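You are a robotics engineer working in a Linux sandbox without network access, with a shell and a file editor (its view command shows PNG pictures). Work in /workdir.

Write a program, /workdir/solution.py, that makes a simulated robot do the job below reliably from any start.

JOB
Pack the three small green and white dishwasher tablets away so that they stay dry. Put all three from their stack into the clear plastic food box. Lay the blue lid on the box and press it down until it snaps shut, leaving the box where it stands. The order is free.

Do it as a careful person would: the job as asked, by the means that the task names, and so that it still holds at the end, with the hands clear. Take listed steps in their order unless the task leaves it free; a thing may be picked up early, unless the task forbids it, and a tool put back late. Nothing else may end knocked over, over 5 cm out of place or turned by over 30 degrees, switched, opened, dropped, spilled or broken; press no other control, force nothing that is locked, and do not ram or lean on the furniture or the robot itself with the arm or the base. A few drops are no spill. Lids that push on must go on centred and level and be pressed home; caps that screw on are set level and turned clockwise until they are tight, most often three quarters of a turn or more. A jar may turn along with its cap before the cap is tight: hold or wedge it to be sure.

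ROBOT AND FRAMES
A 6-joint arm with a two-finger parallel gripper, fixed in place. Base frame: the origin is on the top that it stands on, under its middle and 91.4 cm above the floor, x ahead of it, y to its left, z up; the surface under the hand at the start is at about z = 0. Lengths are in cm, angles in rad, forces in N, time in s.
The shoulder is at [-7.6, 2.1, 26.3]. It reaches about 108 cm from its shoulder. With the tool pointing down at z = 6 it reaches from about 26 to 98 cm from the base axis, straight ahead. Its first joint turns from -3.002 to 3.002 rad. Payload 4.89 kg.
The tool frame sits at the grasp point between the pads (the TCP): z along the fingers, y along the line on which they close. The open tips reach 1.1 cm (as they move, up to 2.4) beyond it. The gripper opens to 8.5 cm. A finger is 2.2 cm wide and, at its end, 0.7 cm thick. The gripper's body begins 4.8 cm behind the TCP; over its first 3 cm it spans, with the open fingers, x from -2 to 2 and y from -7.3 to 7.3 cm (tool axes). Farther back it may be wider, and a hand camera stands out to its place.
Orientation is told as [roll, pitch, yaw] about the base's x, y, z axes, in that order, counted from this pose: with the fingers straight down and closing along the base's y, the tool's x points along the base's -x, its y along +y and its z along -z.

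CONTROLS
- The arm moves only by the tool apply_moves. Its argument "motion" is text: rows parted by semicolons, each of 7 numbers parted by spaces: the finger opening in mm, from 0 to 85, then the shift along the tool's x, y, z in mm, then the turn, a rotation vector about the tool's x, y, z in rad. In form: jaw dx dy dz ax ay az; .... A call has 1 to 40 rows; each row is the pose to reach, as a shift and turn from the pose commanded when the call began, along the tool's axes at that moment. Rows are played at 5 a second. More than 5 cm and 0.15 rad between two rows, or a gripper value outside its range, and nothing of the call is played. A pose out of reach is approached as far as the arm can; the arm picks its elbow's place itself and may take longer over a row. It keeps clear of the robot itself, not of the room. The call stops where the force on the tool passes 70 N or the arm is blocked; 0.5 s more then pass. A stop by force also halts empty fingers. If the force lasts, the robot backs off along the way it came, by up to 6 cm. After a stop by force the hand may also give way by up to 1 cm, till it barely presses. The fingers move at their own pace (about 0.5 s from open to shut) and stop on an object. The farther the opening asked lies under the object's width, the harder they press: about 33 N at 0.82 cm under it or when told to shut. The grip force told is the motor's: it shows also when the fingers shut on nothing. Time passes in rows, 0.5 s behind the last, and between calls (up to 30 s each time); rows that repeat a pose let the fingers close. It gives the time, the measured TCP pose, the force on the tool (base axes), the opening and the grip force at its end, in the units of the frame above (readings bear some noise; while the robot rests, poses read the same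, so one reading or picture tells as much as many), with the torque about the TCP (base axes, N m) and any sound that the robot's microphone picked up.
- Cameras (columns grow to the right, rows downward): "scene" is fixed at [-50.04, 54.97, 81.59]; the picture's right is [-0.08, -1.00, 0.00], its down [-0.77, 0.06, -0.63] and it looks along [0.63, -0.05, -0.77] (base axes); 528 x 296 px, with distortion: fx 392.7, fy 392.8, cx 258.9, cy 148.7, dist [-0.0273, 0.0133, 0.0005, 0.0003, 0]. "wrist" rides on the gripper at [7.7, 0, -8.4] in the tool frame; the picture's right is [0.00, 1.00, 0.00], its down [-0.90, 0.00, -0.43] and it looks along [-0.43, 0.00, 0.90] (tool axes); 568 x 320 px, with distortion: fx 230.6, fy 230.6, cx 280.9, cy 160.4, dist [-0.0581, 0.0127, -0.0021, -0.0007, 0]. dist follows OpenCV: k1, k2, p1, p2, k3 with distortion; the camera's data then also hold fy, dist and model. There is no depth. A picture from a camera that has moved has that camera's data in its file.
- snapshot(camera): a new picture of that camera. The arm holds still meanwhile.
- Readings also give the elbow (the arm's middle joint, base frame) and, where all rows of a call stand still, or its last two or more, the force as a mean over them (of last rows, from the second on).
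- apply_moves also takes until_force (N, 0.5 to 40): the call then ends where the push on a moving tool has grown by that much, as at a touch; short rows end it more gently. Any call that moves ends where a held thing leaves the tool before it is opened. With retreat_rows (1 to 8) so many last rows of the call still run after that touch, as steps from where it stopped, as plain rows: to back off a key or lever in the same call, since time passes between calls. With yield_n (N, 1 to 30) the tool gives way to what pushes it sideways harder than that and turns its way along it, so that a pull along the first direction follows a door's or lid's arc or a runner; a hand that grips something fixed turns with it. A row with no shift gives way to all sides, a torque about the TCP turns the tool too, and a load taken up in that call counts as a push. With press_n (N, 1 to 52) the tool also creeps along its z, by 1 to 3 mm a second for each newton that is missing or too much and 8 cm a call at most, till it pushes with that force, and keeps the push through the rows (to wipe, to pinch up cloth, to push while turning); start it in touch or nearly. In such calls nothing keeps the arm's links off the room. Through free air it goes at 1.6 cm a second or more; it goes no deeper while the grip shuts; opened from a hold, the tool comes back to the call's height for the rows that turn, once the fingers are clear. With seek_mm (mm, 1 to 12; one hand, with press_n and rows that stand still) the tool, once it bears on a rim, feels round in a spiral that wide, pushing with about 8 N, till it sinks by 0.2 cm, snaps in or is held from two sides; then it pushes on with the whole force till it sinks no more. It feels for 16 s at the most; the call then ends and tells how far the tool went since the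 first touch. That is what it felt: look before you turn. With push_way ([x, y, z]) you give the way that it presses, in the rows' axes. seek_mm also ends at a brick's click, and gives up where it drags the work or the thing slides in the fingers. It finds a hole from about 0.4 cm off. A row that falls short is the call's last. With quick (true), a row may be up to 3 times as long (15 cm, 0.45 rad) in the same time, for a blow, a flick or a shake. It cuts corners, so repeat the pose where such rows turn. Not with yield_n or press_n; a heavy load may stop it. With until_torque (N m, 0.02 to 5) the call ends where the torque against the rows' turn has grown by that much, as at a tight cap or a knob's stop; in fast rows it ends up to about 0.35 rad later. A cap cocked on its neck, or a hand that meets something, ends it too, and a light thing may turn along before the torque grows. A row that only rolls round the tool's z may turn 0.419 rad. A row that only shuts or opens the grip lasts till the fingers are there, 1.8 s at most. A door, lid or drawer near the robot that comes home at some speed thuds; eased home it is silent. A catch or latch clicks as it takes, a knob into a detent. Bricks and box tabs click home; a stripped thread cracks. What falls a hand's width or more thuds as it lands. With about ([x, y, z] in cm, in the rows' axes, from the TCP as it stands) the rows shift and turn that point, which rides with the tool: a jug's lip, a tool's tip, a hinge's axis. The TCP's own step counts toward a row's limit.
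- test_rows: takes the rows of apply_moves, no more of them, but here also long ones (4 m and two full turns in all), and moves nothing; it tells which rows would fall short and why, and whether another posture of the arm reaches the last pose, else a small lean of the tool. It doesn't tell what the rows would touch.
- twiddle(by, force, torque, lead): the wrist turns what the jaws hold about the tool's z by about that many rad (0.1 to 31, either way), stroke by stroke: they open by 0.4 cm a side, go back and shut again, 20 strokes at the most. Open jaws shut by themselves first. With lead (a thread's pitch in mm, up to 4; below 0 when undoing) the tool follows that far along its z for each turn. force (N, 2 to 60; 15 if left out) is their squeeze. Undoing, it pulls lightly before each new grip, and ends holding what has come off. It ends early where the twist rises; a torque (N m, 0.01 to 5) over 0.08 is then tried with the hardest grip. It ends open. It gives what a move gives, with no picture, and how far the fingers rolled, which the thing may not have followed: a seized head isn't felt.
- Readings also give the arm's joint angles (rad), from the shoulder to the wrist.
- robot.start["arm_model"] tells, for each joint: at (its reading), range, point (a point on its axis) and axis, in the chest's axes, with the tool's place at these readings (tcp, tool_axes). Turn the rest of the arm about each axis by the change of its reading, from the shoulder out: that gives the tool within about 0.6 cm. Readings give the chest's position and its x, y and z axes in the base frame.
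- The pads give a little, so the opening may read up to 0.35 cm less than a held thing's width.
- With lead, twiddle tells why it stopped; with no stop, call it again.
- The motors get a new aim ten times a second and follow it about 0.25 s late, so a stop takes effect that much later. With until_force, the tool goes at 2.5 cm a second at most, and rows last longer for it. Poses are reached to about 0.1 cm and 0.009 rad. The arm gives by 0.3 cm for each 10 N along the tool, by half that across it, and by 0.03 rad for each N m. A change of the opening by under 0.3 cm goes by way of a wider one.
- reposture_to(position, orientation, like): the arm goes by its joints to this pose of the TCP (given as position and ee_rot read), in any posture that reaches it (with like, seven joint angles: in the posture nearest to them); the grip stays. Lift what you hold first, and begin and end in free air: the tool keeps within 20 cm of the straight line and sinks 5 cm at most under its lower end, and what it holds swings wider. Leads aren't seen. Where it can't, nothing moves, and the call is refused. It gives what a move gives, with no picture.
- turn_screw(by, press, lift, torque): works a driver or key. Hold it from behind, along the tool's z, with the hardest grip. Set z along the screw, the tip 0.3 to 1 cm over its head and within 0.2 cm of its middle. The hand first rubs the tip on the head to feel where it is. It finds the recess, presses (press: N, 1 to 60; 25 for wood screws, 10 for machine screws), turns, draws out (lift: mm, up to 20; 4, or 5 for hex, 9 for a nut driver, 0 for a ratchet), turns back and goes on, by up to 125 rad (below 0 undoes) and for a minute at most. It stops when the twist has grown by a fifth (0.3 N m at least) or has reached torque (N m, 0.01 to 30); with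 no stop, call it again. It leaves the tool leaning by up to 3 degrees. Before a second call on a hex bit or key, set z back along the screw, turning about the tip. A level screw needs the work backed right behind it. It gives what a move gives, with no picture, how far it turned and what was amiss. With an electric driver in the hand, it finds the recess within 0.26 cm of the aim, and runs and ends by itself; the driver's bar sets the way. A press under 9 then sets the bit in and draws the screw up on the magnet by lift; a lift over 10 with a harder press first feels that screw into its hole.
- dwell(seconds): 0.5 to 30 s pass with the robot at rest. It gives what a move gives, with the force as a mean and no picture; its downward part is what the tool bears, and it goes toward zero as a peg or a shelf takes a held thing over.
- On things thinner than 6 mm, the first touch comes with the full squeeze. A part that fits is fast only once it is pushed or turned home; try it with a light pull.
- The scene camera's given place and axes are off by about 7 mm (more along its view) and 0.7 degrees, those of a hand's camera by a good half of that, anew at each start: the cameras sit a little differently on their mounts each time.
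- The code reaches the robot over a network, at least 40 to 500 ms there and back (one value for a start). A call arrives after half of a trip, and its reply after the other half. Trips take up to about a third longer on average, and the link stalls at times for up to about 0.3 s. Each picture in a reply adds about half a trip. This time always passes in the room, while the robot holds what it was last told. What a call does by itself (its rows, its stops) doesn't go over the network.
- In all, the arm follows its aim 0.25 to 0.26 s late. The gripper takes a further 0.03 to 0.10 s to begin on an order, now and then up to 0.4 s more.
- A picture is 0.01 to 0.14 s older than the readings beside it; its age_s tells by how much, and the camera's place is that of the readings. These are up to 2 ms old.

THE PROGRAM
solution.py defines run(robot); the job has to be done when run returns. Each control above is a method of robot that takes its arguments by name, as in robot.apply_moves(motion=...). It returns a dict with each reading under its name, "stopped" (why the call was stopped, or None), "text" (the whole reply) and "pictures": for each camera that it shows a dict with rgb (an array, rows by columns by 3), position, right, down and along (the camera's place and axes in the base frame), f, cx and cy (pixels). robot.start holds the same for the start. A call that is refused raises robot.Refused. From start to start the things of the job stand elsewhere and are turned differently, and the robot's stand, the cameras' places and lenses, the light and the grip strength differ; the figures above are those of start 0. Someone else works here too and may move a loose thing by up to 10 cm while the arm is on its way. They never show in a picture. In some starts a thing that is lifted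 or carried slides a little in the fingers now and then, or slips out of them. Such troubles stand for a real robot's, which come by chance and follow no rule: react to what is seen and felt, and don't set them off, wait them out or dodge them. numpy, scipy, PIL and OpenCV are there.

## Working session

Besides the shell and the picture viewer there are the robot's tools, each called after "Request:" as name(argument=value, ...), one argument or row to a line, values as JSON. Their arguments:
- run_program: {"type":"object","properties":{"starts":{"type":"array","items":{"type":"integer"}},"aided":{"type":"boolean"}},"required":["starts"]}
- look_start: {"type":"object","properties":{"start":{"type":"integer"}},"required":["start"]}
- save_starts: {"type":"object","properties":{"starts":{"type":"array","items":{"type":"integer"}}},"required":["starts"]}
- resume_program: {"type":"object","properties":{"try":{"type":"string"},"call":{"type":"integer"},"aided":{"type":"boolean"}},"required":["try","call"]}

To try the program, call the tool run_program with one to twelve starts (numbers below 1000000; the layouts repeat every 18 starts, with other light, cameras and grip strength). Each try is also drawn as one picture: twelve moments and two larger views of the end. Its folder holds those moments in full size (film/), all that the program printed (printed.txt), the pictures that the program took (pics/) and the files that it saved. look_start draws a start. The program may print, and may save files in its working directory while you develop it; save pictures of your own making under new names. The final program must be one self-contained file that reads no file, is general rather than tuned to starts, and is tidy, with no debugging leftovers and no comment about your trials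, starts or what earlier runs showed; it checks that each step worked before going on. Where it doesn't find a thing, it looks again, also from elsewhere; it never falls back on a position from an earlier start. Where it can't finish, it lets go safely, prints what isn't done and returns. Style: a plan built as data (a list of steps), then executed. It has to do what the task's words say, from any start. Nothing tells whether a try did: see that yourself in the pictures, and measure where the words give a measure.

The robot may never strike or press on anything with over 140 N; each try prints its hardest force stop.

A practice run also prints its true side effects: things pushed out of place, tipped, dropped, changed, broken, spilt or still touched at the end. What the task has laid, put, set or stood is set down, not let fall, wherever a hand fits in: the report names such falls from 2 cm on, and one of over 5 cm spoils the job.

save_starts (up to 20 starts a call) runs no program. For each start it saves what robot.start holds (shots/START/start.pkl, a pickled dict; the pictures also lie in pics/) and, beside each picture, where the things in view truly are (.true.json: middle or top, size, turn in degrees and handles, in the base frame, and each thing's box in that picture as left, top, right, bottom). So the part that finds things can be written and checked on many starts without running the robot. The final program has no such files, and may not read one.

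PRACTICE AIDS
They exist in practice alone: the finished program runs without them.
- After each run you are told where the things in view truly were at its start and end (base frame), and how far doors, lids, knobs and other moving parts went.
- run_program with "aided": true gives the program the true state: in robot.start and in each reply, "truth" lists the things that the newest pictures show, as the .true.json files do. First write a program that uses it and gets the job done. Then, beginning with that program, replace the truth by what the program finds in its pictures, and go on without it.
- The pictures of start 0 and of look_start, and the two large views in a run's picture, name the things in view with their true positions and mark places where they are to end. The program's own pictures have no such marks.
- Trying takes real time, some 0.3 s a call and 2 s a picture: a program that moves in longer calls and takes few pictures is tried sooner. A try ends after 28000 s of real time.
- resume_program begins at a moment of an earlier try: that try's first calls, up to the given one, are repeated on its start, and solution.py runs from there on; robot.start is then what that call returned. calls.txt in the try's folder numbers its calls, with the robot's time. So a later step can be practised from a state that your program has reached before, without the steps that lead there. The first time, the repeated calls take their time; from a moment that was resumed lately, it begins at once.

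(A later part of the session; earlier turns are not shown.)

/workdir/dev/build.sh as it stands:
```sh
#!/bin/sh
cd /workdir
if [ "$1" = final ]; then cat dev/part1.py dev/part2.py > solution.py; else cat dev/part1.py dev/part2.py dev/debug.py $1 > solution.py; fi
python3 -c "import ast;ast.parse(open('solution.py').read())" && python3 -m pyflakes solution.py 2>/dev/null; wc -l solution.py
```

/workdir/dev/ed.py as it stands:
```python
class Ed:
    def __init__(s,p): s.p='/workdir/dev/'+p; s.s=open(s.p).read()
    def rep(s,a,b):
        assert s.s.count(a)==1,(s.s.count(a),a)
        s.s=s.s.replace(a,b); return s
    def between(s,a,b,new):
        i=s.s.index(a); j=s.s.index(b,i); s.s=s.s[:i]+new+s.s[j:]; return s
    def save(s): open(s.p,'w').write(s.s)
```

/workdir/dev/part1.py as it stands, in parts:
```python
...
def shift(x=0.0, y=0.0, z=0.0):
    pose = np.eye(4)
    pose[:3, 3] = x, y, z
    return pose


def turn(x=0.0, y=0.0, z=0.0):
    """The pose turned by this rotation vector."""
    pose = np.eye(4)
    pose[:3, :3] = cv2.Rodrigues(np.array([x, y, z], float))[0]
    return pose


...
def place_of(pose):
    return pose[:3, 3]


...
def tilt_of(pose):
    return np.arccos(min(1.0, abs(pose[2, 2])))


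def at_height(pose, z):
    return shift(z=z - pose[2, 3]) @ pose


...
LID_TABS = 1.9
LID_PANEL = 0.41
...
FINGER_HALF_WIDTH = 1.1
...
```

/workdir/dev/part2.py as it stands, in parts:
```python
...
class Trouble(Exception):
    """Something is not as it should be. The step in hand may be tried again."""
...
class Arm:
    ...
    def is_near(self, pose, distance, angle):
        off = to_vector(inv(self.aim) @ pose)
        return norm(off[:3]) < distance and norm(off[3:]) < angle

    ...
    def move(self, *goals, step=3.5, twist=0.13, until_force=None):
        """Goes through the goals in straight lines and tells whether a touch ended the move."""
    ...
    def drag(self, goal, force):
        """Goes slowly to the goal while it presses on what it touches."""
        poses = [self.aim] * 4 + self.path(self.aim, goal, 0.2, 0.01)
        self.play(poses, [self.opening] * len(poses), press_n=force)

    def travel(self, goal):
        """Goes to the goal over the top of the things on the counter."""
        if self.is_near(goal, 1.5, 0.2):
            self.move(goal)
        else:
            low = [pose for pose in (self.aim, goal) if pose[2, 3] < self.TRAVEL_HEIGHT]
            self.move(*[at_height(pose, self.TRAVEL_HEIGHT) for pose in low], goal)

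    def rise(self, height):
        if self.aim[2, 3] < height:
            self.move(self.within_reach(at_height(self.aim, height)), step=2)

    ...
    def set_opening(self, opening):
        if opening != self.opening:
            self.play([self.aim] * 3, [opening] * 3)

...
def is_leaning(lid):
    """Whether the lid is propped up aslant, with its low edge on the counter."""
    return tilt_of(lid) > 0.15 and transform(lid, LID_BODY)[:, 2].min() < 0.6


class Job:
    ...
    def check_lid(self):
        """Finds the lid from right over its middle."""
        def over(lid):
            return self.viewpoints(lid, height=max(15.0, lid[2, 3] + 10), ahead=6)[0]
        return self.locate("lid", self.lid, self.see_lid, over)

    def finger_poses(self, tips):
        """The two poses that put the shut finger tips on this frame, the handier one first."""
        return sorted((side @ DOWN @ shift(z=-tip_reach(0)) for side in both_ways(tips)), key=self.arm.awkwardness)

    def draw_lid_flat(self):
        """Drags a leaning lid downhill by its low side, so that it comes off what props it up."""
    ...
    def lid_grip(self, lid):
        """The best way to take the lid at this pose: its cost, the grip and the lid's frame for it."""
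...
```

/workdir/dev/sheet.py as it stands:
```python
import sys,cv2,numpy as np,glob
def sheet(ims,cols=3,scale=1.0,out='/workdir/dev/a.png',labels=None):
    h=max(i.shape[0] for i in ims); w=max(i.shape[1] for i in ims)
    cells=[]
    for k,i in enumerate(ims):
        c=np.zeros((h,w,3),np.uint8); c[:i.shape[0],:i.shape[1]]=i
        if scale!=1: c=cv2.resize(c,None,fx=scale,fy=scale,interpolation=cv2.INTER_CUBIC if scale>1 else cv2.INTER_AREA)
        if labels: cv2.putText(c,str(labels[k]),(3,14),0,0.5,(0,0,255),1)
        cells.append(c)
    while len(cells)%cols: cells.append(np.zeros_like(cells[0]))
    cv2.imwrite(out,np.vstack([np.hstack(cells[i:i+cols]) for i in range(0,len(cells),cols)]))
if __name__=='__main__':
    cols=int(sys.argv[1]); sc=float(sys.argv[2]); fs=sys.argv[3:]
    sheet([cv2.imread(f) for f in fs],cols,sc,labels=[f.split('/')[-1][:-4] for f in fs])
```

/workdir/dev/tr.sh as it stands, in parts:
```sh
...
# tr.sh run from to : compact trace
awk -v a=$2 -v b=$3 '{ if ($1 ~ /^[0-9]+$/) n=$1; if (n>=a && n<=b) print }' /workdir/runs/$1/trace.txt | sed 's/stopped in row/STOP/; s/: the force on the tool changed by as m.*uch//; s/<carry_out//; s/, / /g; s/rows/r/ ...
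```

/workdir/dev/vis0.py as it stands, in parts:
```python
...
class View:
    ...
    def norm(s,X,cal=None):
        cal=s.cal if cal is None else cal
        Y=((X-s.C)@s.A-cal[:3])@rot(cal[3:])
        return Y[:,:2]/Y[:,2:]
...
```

Request:
run_program(
  starts=[10,11,14,16],
  aided=true,
)

```text
start 10: the program ran to its end; ended at 400 s after 201 calls; force stops 0; side effects: none; picture: runs/024_start10/film.png
truly, at the start (base frame, cm): dishwasher tablet middle [4.0, 45.0, 4.0], turned -90.0 degrees; food box top [3.0, 62.3, 0.4], turned -72.0 degrees; dishwasher tablet middle [4.0, 45.0, 2.4], turned -90.0 degrees; dishwasher tablet middle [4.0, 45.0, 0.8], turned -90.0 degrees; food box middle [3.0, 62.3, 3.0], turned -72.0 degrees; dish brush middle [19.5, 32.0, 2.0], turned -87.0 degrees; teacup middle [31.5, 43.5, 3.1], turned 160.0 degrees; dinner plate middle [29.5, 63.5, 1.3], turned -90.0 degrees
truly, at the end (base frame, cm): dishwasher tablet middle [4.9, 58.1, 1.2], turned -163.0 degrees; food box top [3.4, 62.6, 0.4], turned -72.0 degrees; dishwasher tablet middle [2.2, 67.2, 1.2], turned -163.0 degrees; dishwasher tablet middle [3.5, 62.6, 1.2], turned -162.0 degrees; food box middle [3.4, 62.6, 3.0], turned -72.0 degrees; lid middle [3.4, 62.6, 5.9], turned -72.0 degrees; dinner plate middle [29.5, 63.5, 1.3], turned -90.0 degrees; cereal bowl middle [25.0, 86.0, 3.4], turned -90.0 degrees; teacup middle [31.5, 43.5, 3.1], turned 160.0 degrees; dish brush middle [19.5, 32.0, 2.0], turned -87.0 degrees
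truly, parts that move: kitchen scale tare button slides from 0 (shut) to 2 (open) mm: -0 at the start, -0 to -0 on the way, -0 at the end; end drawer slides from 0 (shut) to 420 (open) mm: 0 at the start, 0 to 0 on the way, 0 at the end; dial turns from 0 (shut) to 355 (open) degrees: 0 at the start, 0 to 0 on the way, 0 at the end; top drawer slides from 0 (shut) to 420 (open) mm: 0 at the start, 0 to 0 on the way, 0 at the end; kettle switch turns from 0 (shut) to 14 (open) degrees: 0 at the start, 0 to 0 on the way, 0 at the end
While trying to lay the lid on the box: the lid is no longer in the fingers.
While trying to lay the lid on the box: the lid is no longer in the fingers.
While trying to lay the lid on the box: the lid is no longer in the fingers.
The tablets are packed and the lid is shut.

start 11: the program ran to its end; ended at 676 s after 382 calls; force stops 7, the hardest at 105 N; side effects: none; picture: runs/024_start11/film.png
truly, at the start (base frame, cm): dishwasher tablet middle [4.0, 45.0, 4.0], turned -90.0 degrees; food box top [0.2, 64.2, 0.4], turned -151.0 degrees; dishwasher tablet middle [4.0, 45.0, 2.4], turned -90.0 degrees; dishwasher tablet middle [4.0, 45.0, 0.8], turned -90.0 degrees; food box middle [0.2, 64.2, 3.0], turned -151.0 degrees
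truly, at the end (base frame, cm): dishwasher tablet middle [-3.9, 61.9, 1.2], turned -60.0 degrees; food box top [0.2, 64.2, 0.4], turned -151.0 degrees; dishwasher tablet middle [4.3, 66.6, 1.2], turned -61.0 degrees; dishwasher tablet middle [0.3, 64.2, 1.2], turned -61.0 degrees; food box middle [0.2, 64.2, 3.0], turned -151.0 degrees; lid middle [2.6, 77.7, 4.9], turned 8.0 degrees; cereal bowl middle [25.0, 86.0, 3.4], turned -90.0 degrees; dinner plate middle [29.5, 63.5, 1.3], turned -90.0 degrees; dishwasher power button middle [-6.3, 75.8, -14.3], slid to -0.0 (shut 0.0, open 0.2); teaspoon middle [24.0, 98.0, 0.7], turned 7.0 degrees; dishwasher program dial middle [-7.2, 69.8, -13.7], turned to 0.0 degrees (shut 0.0, open 240.0); fork middle [25.5, 103.5, 1.1], turned -6.0 degrees; tumbler middle [41.0, 80.0, 4.6], turned -90.0 degrees
truly, parts that move: dishwasher program dial turns from 0 (shut) to 240 (open) degrees: 0 at the start, 0 to 0 on the way, 0 at the end; dishwasher power button slides from 0 (shut) to 2 (open) mm: -0 at the start, -0 to -0 on the way, -0 at the end; kitchen scale tare button slides from 0 (shut) to 2 (open) mm: -0 at the start, -0 to -0 on the way, -0 at the end; end drawer slides from 0 (shut) to 420 (open) mm: 0 at the start, 0 to 0 on the way, 0 at the end; dishwasher start button slides from 0 (shut) to 2 (open) mm: -0 at the start, -0 to -0 on the way, -0 at the end; top drawer slides from 0 (shut) to 420 (open) mm: 0 at the start, 0 to 0 on the way, 0 at the end; kettle switch turns from 0 (shut) to 14 (open) degrees: 0 at the start, 0 to 0 on the way, 0 at the end
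While trying to put tablet 3 of 3 into the box: the fingers closed to 1.5 cm, not on the tablet.
While trying to lay the lid on the box: the lid is no longer in the fingers.
While trying to lay the lid on the box: the lid is no longer in the fingers.
While trying to lay the lid on the box: the arm was stopped in row 5: the force on the tool passed its limit at 103 N (the readings are from after the stop); the commanded pose is now the measured one.
While trying to lay the lid on the box: the arm was stopped in row 5: the force on the tool passed its limit at 105 N (the readings are from after the stop); the commanded pose is now the measured one.
While trying to lay the lid on the box: the arm was stopped in row 6: the force on the tool passed its limit at 90 N (the readings are from after the stop); the commanded pose is now the measured one.
While trying to lay the lid on the box: the arm was stopped in row 5: the force on the tool passed its limit at 99 N (the readings are from after the stop); the commanded pose is now the measured one.
While trying to lay the lid on the box: the lid was not found.
While trying to lay the lid on the box: the arm was stopped in row 5: the force on the tool passed its limit at 103 N (the readings are from after the stop); the commanded pose is now the measured one.
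While trying to lay the lid on the box: the arm was stopped in row 5: the force on the tool passed its limit at 100 N (the readings are from after the stop); the commanded pose is now the measured one.
While trying to lay the lid on the box: the arm was stopped in row 6: the force on the tool passed its limit at 79 N (the readings are from after the stop); the commanded pose is now the measured one.
Not done: lay the lid on the box; press the lid until it snaps shut

start 14: the program ran to its end; ended at 343 s after 188 calls; force stops 0; side effects: none; picture: runs/024_start14/film.png
truly, at the start (base frame, cm): dishwasher tablet middle [31.1, 32.5, 4.0], turned -135.0 degrees; food box top [46.7, 50.3, 0.4], turned 90.0 degrees; dishwasher tablet middle [31.1, 32.5, 2.4], turned -135.0 degrees; dishwasher tablet middle [31.1, 32.5, 0.8], turned -135.0 degrees; food box middle [46.7, 50.3, 3.0], turned 90.0 degrees
truly, at the end (base frame, cm): dishwasher tablet middle [46.8, 54.0, 1.2], turned 180.0 degrees; food box middle [46.8, 49.6, 3.0], turned 89.0 degrees; lid middle [46.8, 49.6, 5.9], turned -91.0 degrees; cereal bowl middle [74.9, 46.7, 3.4], turned -135.0 degrees; dinner plate middle [62.2, 27.6, 1.3], turned -135.0 degrees; dishwasher program dial middle [40.7, 58.0, -13.7], turned to 0.0 degrees (shut 0.0, open 240.0); dishwasher power button middle [45.5, 61.6, -14.3], slid to -0.0 (shut 0.0, open 0.2); teaspoon middle [82.7, 55.9, 0.7], turned -38.0 degrees; teacup middle [49.5, 12.0, 3.1], turned 115.0 degrees; tumbler middle [82.0, 31.1, 4.6], turned -135.0 degrees
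truly, parts that move: dishwasher program dial turns from 0 (shut) to 240 (open) degrees: 0 at the start, 0 to 0 on the way, 0 at the end; dishwasher power button slides from 0 (shut) to 2 (open) mm: -0 at the start, -0 to -0 on the way, -0 at the end; kitchen scale tare button slides from 0 (shut) to 2 (open) mm: -0 at the start, -0 to -0 on the way, -0 at the end; end drawer slides from 0 (shut) to 420 (open) mm: 0 at the start, 0 to 0 on the way, 0 at the end; dial turns from 0 (shut) to 355 (open) degrees: 0 at the start, 0 to 0 on the way, 0 at the end; top drawer slides from 0 (shut) to 420 (open) mm: 0 at the start, 0 to 0 on the way, 0 at the end; kettle switch turns from 0 (shut) to 14 (open) degrees: 0 at the start, 0 to 0 on the way, 0 at the end
While trying to lay the lid on the box: the lid is no longer in the fingers.
While trying to lay the lid on the box: the lid is no longer in the fingers.
While trying to lay the lid on the box: the lid is no longer in the fingers.
The tablets are packed and the lid is shut.

start 16: the program ran to its end; ended at 739 s after 403 calls; force stops 0; side effects: none; picture: runs/024_start16/film.png
truly, at the start (base frame, cm): dishwasher tablet middle [4.0, 40.0, 4.0], turned -90.0 degrees; food box top [-0.1, 53.0, 0.4], turned -161.0 degrees; dishwasher tablet middle [4.0, 40.0, 2.4], turned -90.0 degrees; dishwasher tablet middle [4.0, 40.0, 0.8], turned -90.0 degrees; food box middle [-0.1, 53.0, 3.0], turned -161.0 degrees; teacup middle [31.5, 38.5, 3.1], turned 160.0 degrees; kettle lid middle [55.1, 63.4, 21.5], turned to -0.0 degrees (shut 0.0, open 82.0); kettle switch middle [45.4, 58.2, 3.8], turned to 0.0 degrees (shut 0.0, open 14.0); mug middle [32.5, 25.0, 4.8], turned 110.0 degrees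; kettle middle [55.0, 60.6, 11.4], turned -90.0 degrees; dinner plate middle [29.5, 58.5, 1.3], turned -90.0 degrees; sheet of paper middle [55.0, 28.8, 0.0], its own corners [[42.8, 16.0, 0.1], [64.3, 13.8, 0.1], [67.2, 41.5, 0.0], [45.7, 43.8, 0.0]], 100% lying open; dish brush middle [19.5, 27.0, 2.0], turned -87.0 degrees; kettle base middle [55.0, 63.8, 1.2], turned -90.0 degrees; tumbler middle [41.0, 75.0, 4.6], turned -90.0 degrees; sponge middle [31.5, 10.0, 1.6]
truly, at the end (base frame, cm): dishwasher tablet middle [-5.1, 51.6, 1.2], turned -70.0 degrees; food box top [-0.7, 53.1, 0.4], turned -160.0 degrees; dishwasher tablet middle [3.6, 54.7, 1.2], turned -71.0 degrees; dishwasher tablet middle [-0.8, 53.2, 1.2], turned -70.0 degrees; food box middle [-0.7, 53.1, 3.0], turned -160.0 degrees; lid middle [-2.7, 62.4, 4.9], turned 17.0 degrees; dinner plate middle [29.5, 58.5, 1.3], turned -90.0 degrees; cereal bowl middle [25.0, 81.0, 3.4], turned -90.0 degrees; teacup middle [31.5, 38.5, 3.1], turned 160.0 degrees; tumbler middle [41.0, 75.0, 4.6], turned -90.0 degrees; kettle switch middle [45.4, 58.2, 3.8], turned to 0.0 degrees (shut 0.0, open 14.0); dish brush middle [19.5, 27.0, 2.0], turned -87.0 degrees
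truly, parts that move: kettle lid turns from 0 (shut) to 82 (open) degrees: -0 at the start, -0 to -0 on the way, -0 at the end; kettle switch turns from 0 (shut) to 14 (open) degrees: 0 at the start, 0 to 0 on the way, 0 at the end; kitchen scale tare button slides from 0 (shut) to 2 (open) mm: -0 at the start, -0 to -0 on the way, -0 at the end; end drawer slides from 0 (shut) to 420 (open) mm: 0 at the start, 0 to 0 on the way, 0 at the end; dishwasher program dial turns from 0 (shut) to 240 (open) degrees: 0 at the start, 0 to 0 on the way, 0 at the end; top drawer slides from 0 (shut) to 420 (open) mm: 0 at the start, 0 to 0 on the way, 0 at the end
While trying to lay the lid on the box: the lid is no longer in the fingers.
While trying to lay the lid on the box: the lid is no longer in the fingers.
While trying to lay the lid on the box: the lid is no longer in the fingers.
While trying to lay the lid on the box: the lid was not found.
While trying to lay the lid on the box: the lid was not found.
While trying to lay the lid on the box: the lid was not found.
While trying to lay the lid on the box: the lid was not found.
While trying to lay the lid on the box: the lid was not found.
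While trying to lay the lid on the box: the lid was not found.
While trying to lay the lid on the box: the lid was not found.
Not done: lay the lid on the box; press the lid until it snaps shut
```

```bash
cd /workdir/dev; for s in 11 16; do echo == $s; n=$(grep -n -m1 draw_lid ../runs/024_start$s/trace.txt | cut -d: -f1); sed -n "$((n-2)),$((n+34))p" ../runs/024_start$s/trace.txt | sed 's/dish \[[^|]*| //g' | cut -c1-190; done
```

```text
== 11
130 PIC 30 wrist food [0.2, 64.2, 3.0] -151.0 t0 | lid [3.2, 73.3, 3.8] 8.0 t40
     see_lid (3.25 73.43 3.76 y7.4 t39.6)
131 t244 set_opening<draw_lid_flat<flat_lid 3 rows  [3.04, 75.21, 14.95] [0.002, -0.002, 1.7] [0.7, 1.1, 0.5] 0.0 28.5  
132 t245 move<travel<draw_lid_flat 5 rows  [2.81, 77.19, 6.47] [0.002, 0.002, 1.709] [0.0, -0.5, -0.9] 0.0 27.7  
133 t250 move<draw_lid_flat<flat_lid 25 rows 2 [2.77, 76.93, 4.62] [0.002, 0.002, 1.709] [-0.9, 0.2, -0.2] 0.0 29.6 stopped in row 21: the force on the tool changed by as much  
134 t256 drag<draw_lid_flat<flat_lid 27 rows  [2.14, 81.45, 2.38] [0.002, 0.002, 1.709] [0.2, -1.1, 5.7] 0.0 27.5  
135 t259 move<draw_lid_flat<flat_lid 8 rows  [2.21, 81.42, 4.1] [0.002, 0.002, 1.709] [-1.0, 0.2, 0.1] 0.0 28.2  
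136 t261 move<travel<locate 7 rows  [3.12, 74.69, 14.54] [0.002, -0.002, 1.7] [-0.2, -0.1, 0.2] 0.0 28.7  
137 PIC 31 wrist food [0.2, 64.2, 3.0] -151.0 t0 | lid [2.6, 77.6, 4.9] 8.0 t90
     see_lid (2.36 80.07 4.54 y8.0 t0.0)
138 t263 move<travel<locate 4 rows  [1.99, 81.9, 15.1] [-0.009, -0.002, 1.709] [0.1, 0.2, 0.6] 0.0 28.1  
139 PIC 32 wrist food [0.2, 64.2, 3.0] -151.0 t0 | lid [2.6, 77.6, 4.9] 8.0 t90
     see_lid None
140 t266 move<travel<locate 13 rows  [4.31, 73.84, 22.38] [0.001, 0.002, -3.103] [0.7, 0.1, -0.9] 0.0 28.0  
141 PIC 33 wrist food [0.2, 64.2, 3.0] -151.0 t0 | lid [2.6, 77.6, 4.9] 8.0 t90
     see_lid None
142 t272 move<travel<locate 22 rows  [2.34, 73.31, 21.95] [0.002, -0.009, 0.412] [0.1, -0.3, 0.1] 0.0 28.0  
143 t273 move<travel<locate 4 rows  [2.1, 73.29, 21.87] [0.002, -0.002, 0.035] [1.4, -0.5, 0.2] 0.0 28.3  
144 PIC 34 wrist food [0.2, 64.2, 3.0] -151.0 t0 | lid [2.6, 77.6, 4.9] 8.0 t90
     see_lid None
145 t275 move<travel<locate 5 rows  [-2.0, 63.58, 27.82] [0.002, -0.003, 0.084] [0.1, -0.9, -0.1] 0.0 28.3  
146 PIC 35 wrist food [0.2, 64.2, 3.0] -151.0 t0 | lid [2.6, 77.6, 4.9] 8.0 t90
     see_lid (2.75 77.51 4.70 y-54.7 t89.5)
147 t278 move<travel<locate 7 rows  [4.3, 78.41, 14.94] [-0.002, -0.005, 0.616] [0.0, 0.2, -0.4] 0.0 28.3  
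148 PIC 36 wrist food [0.2, 64.2, 3.0] -151.0 t0 | lid [2.6, 77.6, 4.9] 8.0 t90
     see_lid None
149 t283 move<travel<locate 22 rows  [2.48, 63.81, 27.87] [-0.005, 0.0, -3.058] [0.7, -0.4, 0.6] 0.0 28.1  
150 PIC 37 wrist food [0.2, 64.2, 3.0] -151.0 t0 | lid [2.6, 77.6, 4.9] 8.0 t90
     see_lid (2.62 77.55 4.57 y69.5 t89.4)
151 t286 move<travel<locate 7 rows  [1.36, 78.14, 14.77] [-0.002, 0.002, 2.787] [0.2, 0.1, 0.0] 0.0 28.2  
152 PIC 38 wrist food [0.2, 64.2, 3.0] -151.0 t0 | lid [2.6, 77.6, 4.9] 8.0 t90
     see_lid None
153 t289 move<travel<locate 10 rows  [0.93, 49.81, 19.88] [-0.003, -0.004, -3.058] [-0.2, -0.3, 0.2] 0.0 28.2  
154 PIC 39 wrist food [0.2, 64.2, 3.0] -151.0 t0 | lid [2.6, 77.6, 4.9] 8.0 t90
     see_lid None
155 t294 move<travel<locate 22 rows  [1.68, 49.7, 20.14] [-0.003, -0.009, 0.466] [-0.4, 0.1, 0.2] 0.0 28.0  
156 t296 move<travel<locate 4 rows  [1.79, 49.75, 20.14] [-0.003, -0.009, 0.091] [0.1, -0.5, -0.4] 0.0 28.0  
== 16
142 PIC 31 wrist food [-0.7, 53.1, 3.0] -160.0 t0 | lid [-1.6, 59.0, 4.4] 17.0 t52
     see_lid (-1.60 59.01 4.34 y17.5 t51.2)
143 t285 set_opening<draw_lid_flat<flat_lid 3 rows  [-1.2, 57.55, 14.94] [0.002, -0.007, -1.274] [-0.1, -0.4, -0.2] 0.0 19.7  
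144 t286 move<travel<draw_lid_flat 5 rows  [-2.56, 62.08, 6.7] [0.002, -0.005, -1.283] [-0.5, 0.0, 0.3] 0.0 19.3  
145 t292 move<draw_lid_flat<flat_lid 25 rows 2 [-2.51, 62.17, 4.66] [0.002, -0.005, -1.283] [0.7, 0.1, 0.0] 0.0 14.3 stopped in row 23: the force on the tool changed by as much  
146 t298 drag<draw_lid_flat<flat_lid 27 rows  [-3.8, 66.44, 2.41] [0.002, -0.005, -1.283] [0.1, -1.9, 3.5] 0.0 19.3  
147 t300 move<draw_lid_flat<flat_lid 8 rows  [-3.78, 66.43, 4.24] [0.002, -0.005, -1.283] [0.1, -0.2, 0.4] 0.0 19.9  
148 t302 move<travel<locate 7 rows  [-1.01, 57.34, 14.86] [0.003, 0.005, -1.264] [-0.2, 0.0, 0.5] 0.0 19.6  
149 PIC 32 wrist food [-0.7, 53.1, 3.0] -160.0 t0 | lid [-2.7, 62.4, 4.9] 17.0 t90
     see_lid None
150 t305 move<travel<locate 12 rows  [-2.87, 58.76, 21.86] [0.007, 0.002, 0.127] [0.4, 0.2, -0.3] 0.0 19.4  
151 PIC 33 wrist food [-0.7, 53.1, 3.0] -160.0 t0 | lid [-2.7, 62.4, 4.9] 17.0 t90
     see_lid None
152 t310 move<travel<locate 22 rows  [-0.57, 59.15, 21.89] [-0.002, 0.0, 2.897] [-0.1, -0.1, 0.1] 0.0 19.7  
153 t312 move<travel<locate 4 rows  [-0.24, 59.11, 21.85] [-0.002, 0.0, -3.014] [0.3, -0.5, -0.3] 0.0 19.0  
154 PIC 34 wrist food [-0.7, 53.1, 3.0] -160.0 t0 | lid [-2.7, 62.4, 4.9] 17.0 t90
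     see_lid None
155 t314 move<travel<locate 4 rows  [0.13, 63.68, 27.87] [-0.002, 0.0, -3.016] [0.4, 0.1, -0.6] 0.0 19.3  
156 PIC 35 wrist food [-0.7, 53.1, 3.0] -160.0 t0 | lid [-2.7, 62.4, 4.9] 17.0 t90
     see_lid None
157 t319 move<travel<locate 22 rows  [-3.75, 63.2, 27.85] [-0.002, -0.002, 0.506] [-0.1, 0.1, -0.9] 0.0 19.5  
158 t320 move<travel<locate 4 rows  [-4.17, 63.15, 27.84] [0.002, 0.002, 0.126] [-0.4, -0.1, 0.1] 0.0 19.6  
159 PIC 36 wrist food [-0.7, 53.1, 3.0] -160.0 t0 | lid [-2.7, 62.4, 4.9] 17.0 t90
     see_lid None
160 t322 move<travel<locate 6 rows  [-0.17, 49.53, 19.88] [0.003, 0.003, 0.127] [0.5, 0.3, -0.5] 0.0 19.1  
161 PIC 37 wrist food [-0.7, 53.1, 3.0] -160.0 t0 | lid [-2.7, 62.4, 4.9] 17.0 t90
     see_lid (-2.63 62.27 4.78 y-63.6 t89.9)
162 t325 move<travel<locate 6 rows  [-1.04, 63.01, 14.88] [0.002, -0.002, 0.459] [-0.1, -0.2, -0.3] 0.0 19.1  
163 PIC 38 wrist food [-0.7, 53.1, 3.0] -160.0 t0 | lid [-2.7, 62.4, 4.9] 17.0 t90
     see_lid None
164 t330 move<travel<locate 22 rows  [-0.42, 49.51, 19.82] [-0.006, 0.0, -3.009] [0.3, 0.1, -0.5] 0.0 19.3  
165 t331 move<travel<locate 1 rows  [-0.42, 49.52, 19.8] [-0.003, 0.0, -3.013] [0.9, 0.0, 0.4] 0.0 19.1  
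166 PIC 39 wrist food [-0.7, 53.1, 3.0] -160.0 t0 | lid [-2.7, 62.4, 4.9] 17.0 t90
     see_lid (-2.73 62.25 4.79 y-67.8 t90.0)
167 t333 move<travel<locate 5 rows  [-4.3, 61.66, 14.78] [0.0, 0.0, -2.756] [-0.1, 0.7, 0.0] 0.0 19.4  
168 PIC 40 wrist food [-0.7, 53.1, 3.0] -160.0 t0 | lid [-2.7, 62.4, 4.9] 17.0 t90
     see_lid None
```

```bash
cd /workdir/dev && s=11; n=$(grep -n -m1 'passed its' ../runs/024_start$s/trace.txt | cut -d: -f1); sed -n "$((n-14)),$((n+8))p" ../runs/024_start$s/trace.txt | sed 's/dish \[[^|]*| //g' | cut -c1-190; grep -B3 'stopped in row.*passed its' ../runs/024_start$s/trace.txt | grep -v '^!!' | sed 's/dish \[[^|]*| //g' | cut -c1-150 | tail -12; python3 dl.py 024_start11 30 31 32 33 35 37
```

```text
     see_lid (2.62 77.55 4.57 y69.5 t89.4)
151 t286 move<travel<locate 7 rows  [1.36, 78.14, 14.77] [-0.002, 0.002, 2.787] [0.2, 0.1, 0.0] 0.0 28.2  
152 PIC 38 wrist food [0.2, 64.2, 3.0] -151.0 t0 | lid [2.6, 77.6, 4.9] 8.0 t90
     see_lid None
153 t289 move<travel<locate 10 rows  [0.93, 49.81, 19.88] [-0.003, -0.004, -3.058] [-0.2, -0.3, 0.2] 0.0 28.2  
154 PIC 39 wrist food [0.2, 64.2, 3.0] -151.0 t0 | lid [2.6, 77.6, 4.9] 8.0 t90
     see_lid None
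155 t294 move<travel<locate 22 rows  [1.68, 49.7, 20.14] [-0.003, -0.009, 0.466] [-0.4, 0.1, 0.2] 0.0 28.0  
156 t296 move<travel<locate 4 rows  [1.79, 49.75, 20.14] [-0.003, -0.009, 0.091] [0.1, -0.5, -0.4] 0.0 28.0  
157 PIC 40 wrist food [0.2, 64.2, 3.0] -151.0 t0 | lid [2.6, 77.6, 4.9] 8.0 t90
     see_lid (2.05 78.19 5.11 y5.2 t8.5)
158 t300 move<travel<locate 14 rows  [2.1, 79.82, 15.33] [-0.005, 0.002, 1.662] [0.7, 0.1, -0.4] 0.0 28.2  
159 PIC 41 wrist food [0.2, 64.2, 3.0] -151.0 t0 | lid [2.6, 77.6, 4.9] 8.0 t90
     see_lid (2.71 77.50 4.76 y5.0 t89.6)
160 t302 move<travel<draw_lid_flat 5 rows  [2.91, 76.7, 12.13] [-0.01, -0.04, 1.711] [-0.7, -1.3, 4.7] 0.0 30.0 stopped in row 5: the force on the tool passed its limit at  
!! While trying to lay the lid on the box: the arm was stopped in row 5: the force on the tool passed its limit at 103 N (the readings are from after the stop); the commanded pose is now the
161 t304 move<rise<recover 5 rows  [2.85, 76.65, 19.87] [-0.011, -0.037, 1.71] [-0.1, -1.0, -0.3] 0.0 27.8  
162 t307 move<travel<locate 13 rows  [4.06, 77.65, 21.98] [0.005, 0.0, -3.096] [-0.8, 0.0, 0.1] 0.0 27.9  
163 PIC 42 wrist food [0.2, 64.2, 3.0] -151.0 t0 | lid [2.6, 77.6, 4.9] 8.0 t90
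     see_lid None
164 t312 move<travel<locate 22 rows  [1.65, 77.39, 21.86] [0.0, 0.0, 0.419] [0.1, 1.0, -0.4] 0.0 28.3  
165 t314 move<travel<locate 4 rows  [1.33, 77.42, 21.9] [-0.002, 0.0, 0.04] [0.4, 0.3, 0.9] 0.0 28.3  
166 PIC 43 wrist food [0.2, 64.2, 3.0] -151.0 t0 | lid [2.6, 77.6, 4.9] 8.0 t90
     see_lid (2.58 77.57 4.78 y0.7 t89.6)
329 t586 move<travel<draw_lid_flat 5 rows  [3.0, 76.97, 12.18] [-0.007, -0.051, 1.709] [-1.3, -0.5, 4.2] 0.0 29.5 stopped in row 5: the force on the t
--
349 t624 move<travel<locate 13 rows  [2.15, 80.16, 14.91] [0.0, -0.004, 1.634] [0.3, -0.2, -0.3] 0.0 27.8  
350 PIC 123 wrist food [0.2, 64.2, 3.0] -151.0 t0 | lid [2.6, 77.7, 4.9] 8.0 t90
     see_lid (2.64 77.59 4.76 y-5.5 t89.5)
351 t626 move<travel<draw_lid_flat 5 rows  [2.89, 76.58, 12.19] [0.0, -0.042, 1.705] [1.0, -2.2, -2.7] 0.0 30.1 stopped in row 5: the force on the too
--
379 t671 move<travel<locate 3 rows  [1.77, 79.14, 14.96] [0.002, -0.002, 2.075] [0.0, 0.1, -0.1] 0.0 28.4  
380 PIC 136 wrist food [0.2, 64.2, 3.0] -151.0 t0 | lid [2.6, 77.7, 4.9] 8.0 t90
     see_lid (2.63 77.60 4.82 y30.3 t89.7)
381 t674 move<travel<draw_lid_flat 6 rows  [2.66, 76.77, 12.16] [-0.001, -0.038, 1.705] [-0.1, -0.5, 6.1] 0.0 29.6 stopped in row 6: the force on the 
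```

View /workdir/dev/a.png

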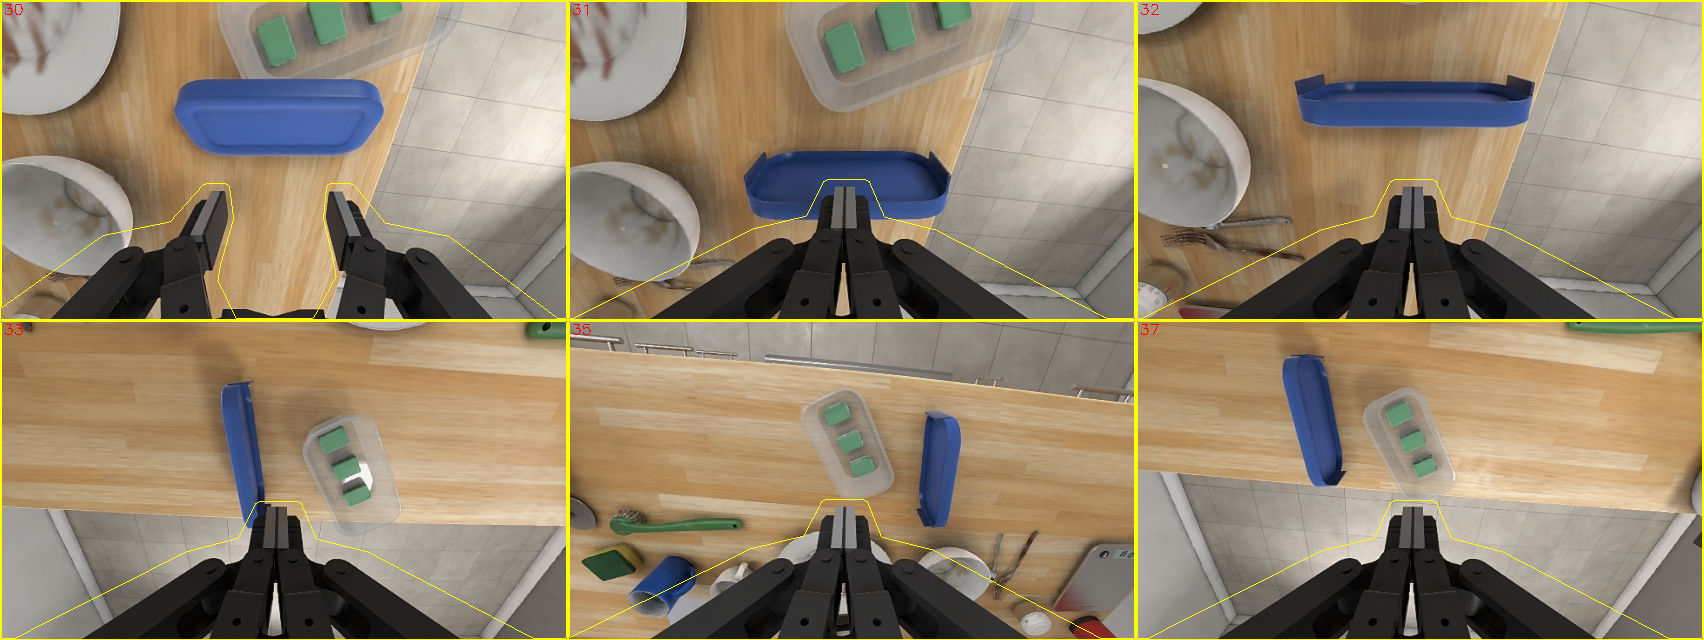

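```bash
cd /workdir/dev && python3 - <<'E'
from ed import Ed
e=Ed('part2.py')
e.between('    def draw_lid_flat(self):','    def lid_grip(self, lid):','''    def draw_lid_flat(self):
        """Presses lightly on a leaning lid and drags it downhill, so that it comes off what props it up."""
        lid = self.lid
        spot = lid @ shift(*1.5 * lid[2, :2] / norm(lid[2, :2]), LID_PANEL)
        downhill = shift(*place_of(spot)) @ turn(z=np.arctan2(lid[1, 2], lid[0, 2]))
        touch = self.finger_poses(downhill @ shift(x=FINGER_HALF_WIDTH))[0]
        self.arm.set_opening(0.0)
        self.arm.travel(at_height(touch, self.arm.aim[2, 3]))
        self.arm.move(shift(z=-0.3) @ touch, step=0.3, until_force=2)
        if self.arm.is_near(touch, 1.0, 0.1):
            self.arm.drag(shift(*3.5 * downhill[:3, 0]) @ self.arm.aim, force=3)
        self.arm.move(shift(z=2) @ self.arm.aim, step=0.3)
        self.arm.rise(self.arm.TRAVEL_HEIGHT)

    def flat_lid(self):
        """Finds the lid, and sees to it that it lies on the counter or on the box."""
        for _ in range(4):
            lid = self.check_lid()
            if tilt_of(lid) > 1.1 or lid[2, 3] < LID_TABS - 0.45:
                raise Trouble("the lid lies on its edge or upside down")
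            if not is_leaning(lid):
                return lid
            self.draw_lid_flat()
        raise Trouble("the lid stays propped up")

''')
e.save()
E
(echo; echo "WHAT='lid'; DROPS=3; RANGE=(8,13); SEED=0"; cat x5.py) > x5a.py; ./build.sh dev/x5a.py
```

```text
1274 solution.py
```

Request:
run_program(
  starts=[11,16,14,3],
  aided=true,
)

```text
start 11: the program ran to its end; ended at 793 s after 349 calls; force stops 0; side effects: none; picture: runs/025_start11/film.png
truly, at the start (base frame, cm): dishwasher tablet middle [4.0, 45.0, 4.0], turned -90.0 degrees; food box top [0.2, 64.2, 0.4], turned -151.0 degrees; dishwasher tablet middle [4.0, 45.0, 2.4], turned -90.0 degrees; dishwasher tablet middle [4.0, 45.0, 0.8], turned -90.0 degrees; food box middle [0.2, 64.2, 3.0], turned -151.0 degrees
truly, at the end (base frame, cm): dishwasher tablet middle [-4.1, 61.0, 1.2], turned -65.0 degrees; food box top [0.1, 63.1, 0.4], turned -157.0 degrees; dishwasher tablet middle [4.6, 65.3, 1.2], turned -67.0 degrees; dishwasher tablet middle [0.3, 63.3, 1.2], turned -67.0 degrees; food box middle [0.1, 63.1, 3.0], turned -157.0 degrees; lid middle [3.1, 72.0, 3.8], turned -14.0 degrees; cereal bowl middle [25.0, 86.0, 3.4], turned -90.0 degrees; dinner plate middle [29.5, 63.5, 1.3], turned -90.0 degrees; teaspoon middle [24.0, 98.0, 0.7], turned 7.0 degrees; dishwasher power button middle [-6.3, 75.8, -14.3], slid to -0.0 (shut 0.0, open 0.2); dishwasher program dial middle [-7.2, 69.8, -13.7], turned to 0.0 degrees (shut 0.0, open 240.0); tumbler middle [41.0, 80.0, 4.6], turned -90.0 degrees; fork middle [25.5, 103.5, 1.1], turned -6.0 degrees
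truly, parts that move: dishwasher program dial turns from 0 (shut) to 240 (open) degrees: 0 at the start, 0 to 0 on the way, 0 at the end; dishwasher power button slides from 0 (shut) to 2 (open) mm: -0 at the start, -0 to -0 on the way, -0 at the end; kitchen scale tare button slides from 0 (shut) to 2 (open) mm: -0 at the start, -0 to -0 on the way, -0 at the end; end drawer slides from 0 (shut) to 420 (open) mm: 0 at the start, 0 to 0 on the way, 0 at the end; dishwasher start button slides from 0 (shut) to 2 (open) mm: -0 at the start, -0 to -0 on the way, -0 at the end; top drawer slides from 0 (shut) to 420 (open) mm: 0 at the start, 0 to 0 on the way, 0 at the end; kettle switch turns from 0 (shut) to 14 (open) degrees: 0 at the start, 0 to 0 on the way, 0 at the end
While trying to lay the lid on the box: the lid is no longer in the fingers.
While trying to lay the lid on the box: the lid is no longer in the fingers.
While trying to lay the lid on the box: the lid is no longer in the fingers.
While trying to lay the lid on the box: the lid stays propped up.
While trying to lay the lid on the box: the lid stays propped up.
While trying to lay the lid on the box: the lid stays propped up.
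While trying to lay the lid on the box: the lid stays propped up.
While trying to lay the lid on the box: the lid stays propped up.
While trying to lay the lid on the box: the lid stays propped up.
While trying to lay the lid on the box: the lid stays propped up.
Not done: lay the lid on the box; press the lid until it snaps shut

start 16: the program ran to its end; ended at 867 s after 364 calls; force stops 0; side effects: none; picture: runs/025_start16/film.png
truly, at the start (base frame, cm): dishwasher tablet middle [4.0, 40.0, 4.0], turned -90.0 degrees; food box top [-0.1, 53.0, 0.4], turned -161.0 degrees; dishwasher tablet middle [4.0, 40.0, 2.4], turned -90.0 degrees; dishwasher tablet middle [4.0, 40.0, 0.8], turned -90.0 degrees; food box middle [-0.1, 53.0, 3.0], turned -161.0 degrees; teacup middle [31.5, 38.5, 3.1], turned 160.0 degrees; kettle lid middle [55.1, 63.4, 21.5], turned to -0.0 degrees (shut 0.0, open 82.0); kettle switch middle [45.4, 58.2, 3.8], turned to 0.0 degrees (shut 0.0, open 14.0); mug middle [32.5, 25.0, 4.8], turned 110.0 degrees; kettle middle [55.0, 60.6, 11.4], turned -90.0 degrees; dinner plate middle [29.5, 58.5, 1.3], turned -90.0 degrees; sheet of paper middle [55.0, 28.8, 0.0], its own corners [[42.8, 16.0, 0.1], [64.3, 13.8, 0.1], [67.2, 41.5, 0.0], [45.7, 43.8, 0.0]], 100% lying open; dish brush middle [19.5, 27.0, 2.0], turned -87.0 degrees; kettle base middle [55.0, 63.8, 1.2], turned -90.0 degrees; tumbler middle [41.0, 75.0, 4.6], turned -90.0 degrees; sponge middle [31.5, 10.0, 1.6]
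truly, at the end (base frame, cm): dishwasher tablet middle [-4.8, 50.4, 1.2], turned -74.0 degrees; food box top [-0.4, 51.5, 0.4], turned -165.0 degrees; dishwasher tablet middle [4.0, 52.8, 1.2], turned -76.0 degrees; dishwasher tablet middle [-0.5, 51.6, 1.2], turned -75.0 degrees; food box middle [-0.4, 51.5, 3.0], turned -165.0 degrees; lid middle [1.6, 59.7, 3.8], turned 3.0 degrees; cereal bowl middle [25.0, 81.0, 3.4], turned -90.0 degrees; dinner plate middle [29.5, 58.5, 1.3], turned -90.0 degrees
truly, parts that move: kettle lid turns from 0 (shut) to 82 (open) degrees: -0 at the start, -0 to -0 on the way, -0 at the end; kettle switch turns from 0 (shut) to 14 (open) degrees: 0 at the start, 0 to 0 on the way, 0 at the end; kitchen scale tare button slides from 0 (shut) to 2 (open) mm: -0 at the start, -0 to -0 on the way, -0 at the end; end drawer slides from 0 (shut) to 420 (open) mm: 0 at the start, 0 to 0 on the way, 0 at the end
While trying to lay the lid on the box: the lid is no longer in the fingers.
While trying to lay the lid on the box: the lid stays propped up.
While trying to lay the lid on the box: the lid stays propped up.
While trying to lay the lid on the box: the lid stays propped up.
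While trying to lay the lid on the box: the lid stays propped up.
While trying to lay the lid on the box: the lid stays propped up.
While trying to lay the lid on the box: the lid stays propped up.
While trying to lay the lid on the box: the lid stays propped up.
While trying to lay the lid on the box: the lid stays propped up.
While trying to lay the lid on the box: the lid stays propped up.
Not done: lay the lid on the box; press the lid until it snaps shut

start 14: the program ran to its end; ended at 847 s after 382 calls; force stops 0; side effects: none; picture: runs/025_start14/film.png
truly, at the start (base frame, cm): dishwasher tablet middle [31.1, 32.5, 4.0], turned -135.0 degrees; food box top [46.7, 50.3, 0.4], turned 90.0 degrees; dishwasher tablet middle [31.1, 32.5, 2.4], turned -135.0 degrees; dishwasher tablet middle [31.1, 32.5, 0.8], turned -135.0 degrees; food box middle [46.7, 50.3, 3.0], turned 90.0 degrees
truly, at the end (base frame, cm): dishwasher tablet middle [46.0, 45.3, 1.2], turned 180.0 degrees; food box top [46.0, 50.0, 0.4], turned 91.0 degrees; dishwasher tablet middle [45.9, 54.7, 1.2], turned -178.0 degrees; dishwasher tablet middle [46.1, 50.0, 1.2], turned -179.0 degrees; food box middle [46.0, 50.0, 3.0], turned 91.0 degrees; lid middle [53.3, 53.2, 3.8], turned -79.0 degrees; cereal bowl middle [74.9, 46.7, 3.4], turned -135.0 degrees; dinner plate middle [62.2, 27.6, 1.3], turned -135.0 degrees; teaspoon middle [82.7, 55.9, 0.7], turned -38.0 degrees; tumbler middle [82.0, 31.1, 4.6], turned -135.0 degrees; fork middle [87.7, 58.7, 1.1], turned -51.0 degrees; dishwasher power button middle [45.5, 61.6, -14.3], slid to -0.0 (shut 0.0, open 0.2); dishwasher program dial middle [40.7, 58.0, -13.7], turned to 0.0 degrees (shut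 0.0, open 240.0); measuring jug middle [94.4, 41.4, 7.3], turned 35.0 degrees
truly, parts that move: dishwasher program dial turns from 0 (shut) to 240 (open) degrees: 0 at the start, 0 to 0 on the way, 0 at the end; dishwasher power button slides from 0 (shut) to 2 (open) mm: -0 at the start, -0 to -0 on the way, -0 at the end; kitchen scale tare button slides from 0 (shut) to 2 (open) mm: -0 at the start, -0 to -0 on the way, -0 at the end; end drawer slides from 0 (shut) to 420 (open) mm: 0 at the start, 0 to 0 on the way, 0 at the end; dial turns from 0 (shut) to 355 (open) degrees: 0 at the start, 0 to 0 on the way, 0 at the end; top drawer slides from 0 (shut) to 420 (open) mm: 0 at the start, 0 to 0 on the way, 0 at the end; kettle switch turns from 0 (shut) to 14 (open) degrees: 0 at the start, 0 to 0 on the way, 0 at the end
While trying to lay the lid on the box: the lid is no longer in the fingers.
While trying to lay the lid on the box: the lid stays propped up.
While trying to lay the lid on the box: the lid stays propped up.
While trying to lay the lid on the box: the lid stays propped up.
While trying to lay the lid on the box: the lid stays propped up.
While trying to lay the lid on the box: the lid stays propped up.
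While trying to lay the lid on the box: the lid stays propped up.
While trying to lay the lid on the box: the lid stays propped up.
While trying to lay the lid on the box: the lid stays propped up.
While trying to lay the lid on the box: the lid stays propped up.
Not done: lay the lid on the box; press the lid until it snaps shut

start 3: the program ran to its end; ended at 366 s after 183 calls; force stops 0; side effects: none; picture: runs/025_start3/film.png
truly, at the start (base frame, cm): dishwasher tablet middle [4.0, 40.0, 4.0], turned -90.0 degrees; food box top [2.0, 62.0, 0.4], turned -11.0 degrees; dishwasher tablet middle [4.0, 40.0, 2.4], turned -90.0 degrees; dishwasher tablet middle [4.0, 40.0, 0.8], turned -90.0 degrees; food box middle [2.0, 62.0, 3.0], turned -11.0 degrees; teacup middle [31.5, 38.5, 3.1], turned 160.0 degrees; mug middle [32.5, 25.0, 4.8], turned 110.0 degrees; dish brush middle [19.5, 27.0, 2.0], turned -87.0 degrees; kettle lid middle [55.1, 63.5, 21.5], turned to -0.0 degrees (shut 0.0, open 82.0); kettle switch middle [45.3, 58.3, 3.8], turned to 0.0 degrees (shut 0.0, open 14.0); dinner plate middle [29.5, 58.5, 1.3], turned -90.0 degrees; sponge middle [31.5, 10.0, 1.6]; sheet of paper middle [55.0, 28.8, 0.0], its own corners [[42.8, 16.1, 0.1], [64.3, 13.8, 0.1], [67.2, 41.5, 0.0], [45.7, 43.8, 0.0]], 100% lying open
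truly, at the end (base frame, cm): dishwasher tablet middle [-2.5, 63.0, 1.2], turned -106.0 degrees; food box middle [2.2, 61.9, 3.0], turned -17.0 degrees; lid middle [2.2, 61.9, 5.9], turned -17.0 degrees; cereal bowl middle [25.0, 81.0, 3.4], turned -90.0 degrees; dinner plate middle [29.5, 58.5, 1.3], turned -90.0 degrees; dishwasher program dial middle [-7.2, 64.7, -13.7], turned to 0.0 degrees (shut 0.0, open 240.0); dishwasher power button middle [-6.3, 70.7, -14.3], slid to -0.0 (shut 0.0, open 0.2); teacup middle [31.5, 38.5, 3.1], turned 160.0 degrees
truly, parts that move: kettle lid turns from 0 (shut) to 82 (open) degrees: -0 at the start, -0 to -0 on the way, -0 at the end; kettle switch turns from 0 (shut) to 14 (open) degrees: 0 at the start, 0 to 0 on the way, 0 at the end; dishwasher program dial turns from 0 (shut) to 240 (open) degrees: 0 at the start, 0 to 0 on the way, 0 at the end; dishwasher power button slides from 0 (shut) to 2 (open) mm: -0 at the start, -0 to -0 on the way, -0 at the end; kitchen scale tare button slides from 0 (shut) to 2 (open) mm: -0 at the start, -0 to -0 on the way, -0 at the end; end drawer slides from 0 (shut) to 420 (open) mm: 0 at the start, 0 to 0 on the way, 0 at the end; top drawer slides from 0 (shut) to 420 (open) mm: 0 at the start, 0 to 0 on the way, 0 at the end; dial turns from 0 (shut) to 355 (open) degrees: 0 at the start, 0 to 0 on the way, 0 at the end
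While trying to put tablet 3 of 3 into the box: the fingers closed to 1.4 cm, not on the tablet.
While trying to lay the lid on the box: the lid is no longer in the fingers.
While trying to lay the lid on the box: the lid is no longer in the fingers.
While trying to lay the lid on the box: the lid is no longer in the fingers.
The tablets are packed and the lid is shut.
```

```bash
cd /workdir/dev && for s in 14; do echo == $s; n=$(grep -n -m1 draw_lid ../runs/025_start$s/trace.txt | cut -d: -f1); sed -n "$((n-2)),$((n+18))p" ../runs/025_start$s/trace.txt | sed 's/dish \[[^|]*| //g' | cut -c1-170; done; ls ../runs/025_start14/film; sed -n 1,3p ../runs/025_start14/calls.txt | cut -c1-200
```

```text
== 14
106 PIC 22 wrist food [46.7, 50.2, 3.0] 90.0 t0 | lid [54.2, 53.8, 3.8] -79.0 t40
     see_lid (54.28 53.73 3.72 y-79.0 t39.3)
107 t183 set_opening<draw_lid_flat<flat_lid 3 rows  [55.91, 54.14, 15.04] [0.003, 0.002, 0.206] [0.9, -0.1, -0.5] 0.0 20.5  
108 t184 move<travel<draw_lid_flat 2 rows  [54.46, 53.71, 15.04] [0.004, 0.002, 0.197] [-0.2, -1.0, -0.2] 0.0 20.4  
109 t190 move<draw_lid_flat<flat_lid 27 rows 2 [54.46, 53.75, 7.44] [0.004, 0.003, 0.197] [0.6, 0.2, 1.1] 0.0 20.3 stopped in row 27: the force on the tool changed by as 
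110 t195 drag<draw_lid_flat<flat_lid 22 rows  [57.88, 54.36, 5.25] [0.004, 0.003, 0.197] [-0.4, 0.1, 0.1] 0.0 20.6  
111 t197 move<draw_lid_flat<flat_lid 8 rows  [57.92, 54.38, 7.22] [0.004, 0.002, 0.199] [-0.1, -0.4, -0.6] 0.0 20.0  
112 t198 move<rise<draw_lid_flat 4 rows  [57.89, 54.37, 11.41] [0.004, 0.002, 0.197] [0.3, 0.4, -0.1] 0.0 20.5  
113 t200 move<travel<locate 3 rows  [55.95, 54.01, 14.95] [0.003, 0.002, 0.188] [0.6, 0.4, -0.5] 0.0 20.1  
114 PIC 23 wrist food [46.7, 50.2, 3.0] 90.0 t0 | lid [54.2, 53.7, 3.8] -79.0 t40
     see_lid (54.27 53.67 3.76 y-78.7 t39.2)
115 t201 move<travel<draw_lid_flat 2 rows  [54.45, 53.68, 14.9] [0.003, 0.002, 0.188] [0.0, -0.2, -1.2] 0.0 19.9  
116 t207 move<draw_lid_flat<flat_lid 27 rows 2 [54.56, 53.73, 7.36] [0.003, 0.002, 0.19] [-0.1, -1.2, -0.1] 0.0 20.1 stopped in row 27: the force on the tool changed by a
117 t212 drag<draw_lid_flat<flat_lid 22 rows  [57.96, 54.35, 5.24] [0.003, 0.003, 0.19] [0.4, -0.4, -0.1] 0.0 20.8  
118 t214 move<draw_lid_flat<flat_lid 8 rows  [57.93, 54.35, 7.29] [0.003, 0.002, 0.19] [-0.7, -0.2, -0.3] 0.0 20.0  
119 t216 move<rise<draw_lid_flat 4 rows  [57.91, 54.44, 11.55] [0.003, 0.002, 0.188] [-0.7, -0.1, 0.5] 0.0 20.5  
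120 t217 move<travel<locate 3 rows  [55.78, 54.04, 14.97] [0.004, -0.007, 0.19] [0.4, -0.3, 0.2] 0.0 20.2  
121 PIC 24 wrist food [46.7, 50.2, 3.0] 90.0 t0 | lid [54.1, 53.7, 3.8] -79.0 t40
     see_lid (54.28 53.66 3.77 y-79.0 t39.3)
122 t218 move<travel<draw_lid_flat 2 rows  [54.42, 53.77, 15.01] [-0.005, -0.005, 0.19] [-0.1, 0.1, 0.0] 0.0 20.1  
123 t224 move<draw_lid_flat<flat_lid 27 rows 2 [54.45, 53.8, 7.41] [-0.005, -0.005, 0.19] [-0.5, 0.3, -0.4] 0.0 16.7 stopped in row 27: the force on the tool changed by a
00_0s.png
01_29s.png
02_63s.png
03_88s.png
04_130s.png
05_190s.png
06_269s.png
07_380s.png
08_527s.png
09_618s.png
10_732s.png
11_847s.png
1 0.1 s snapshot
2 3.7 s apply_moves
3 3.8 s snapshot
```

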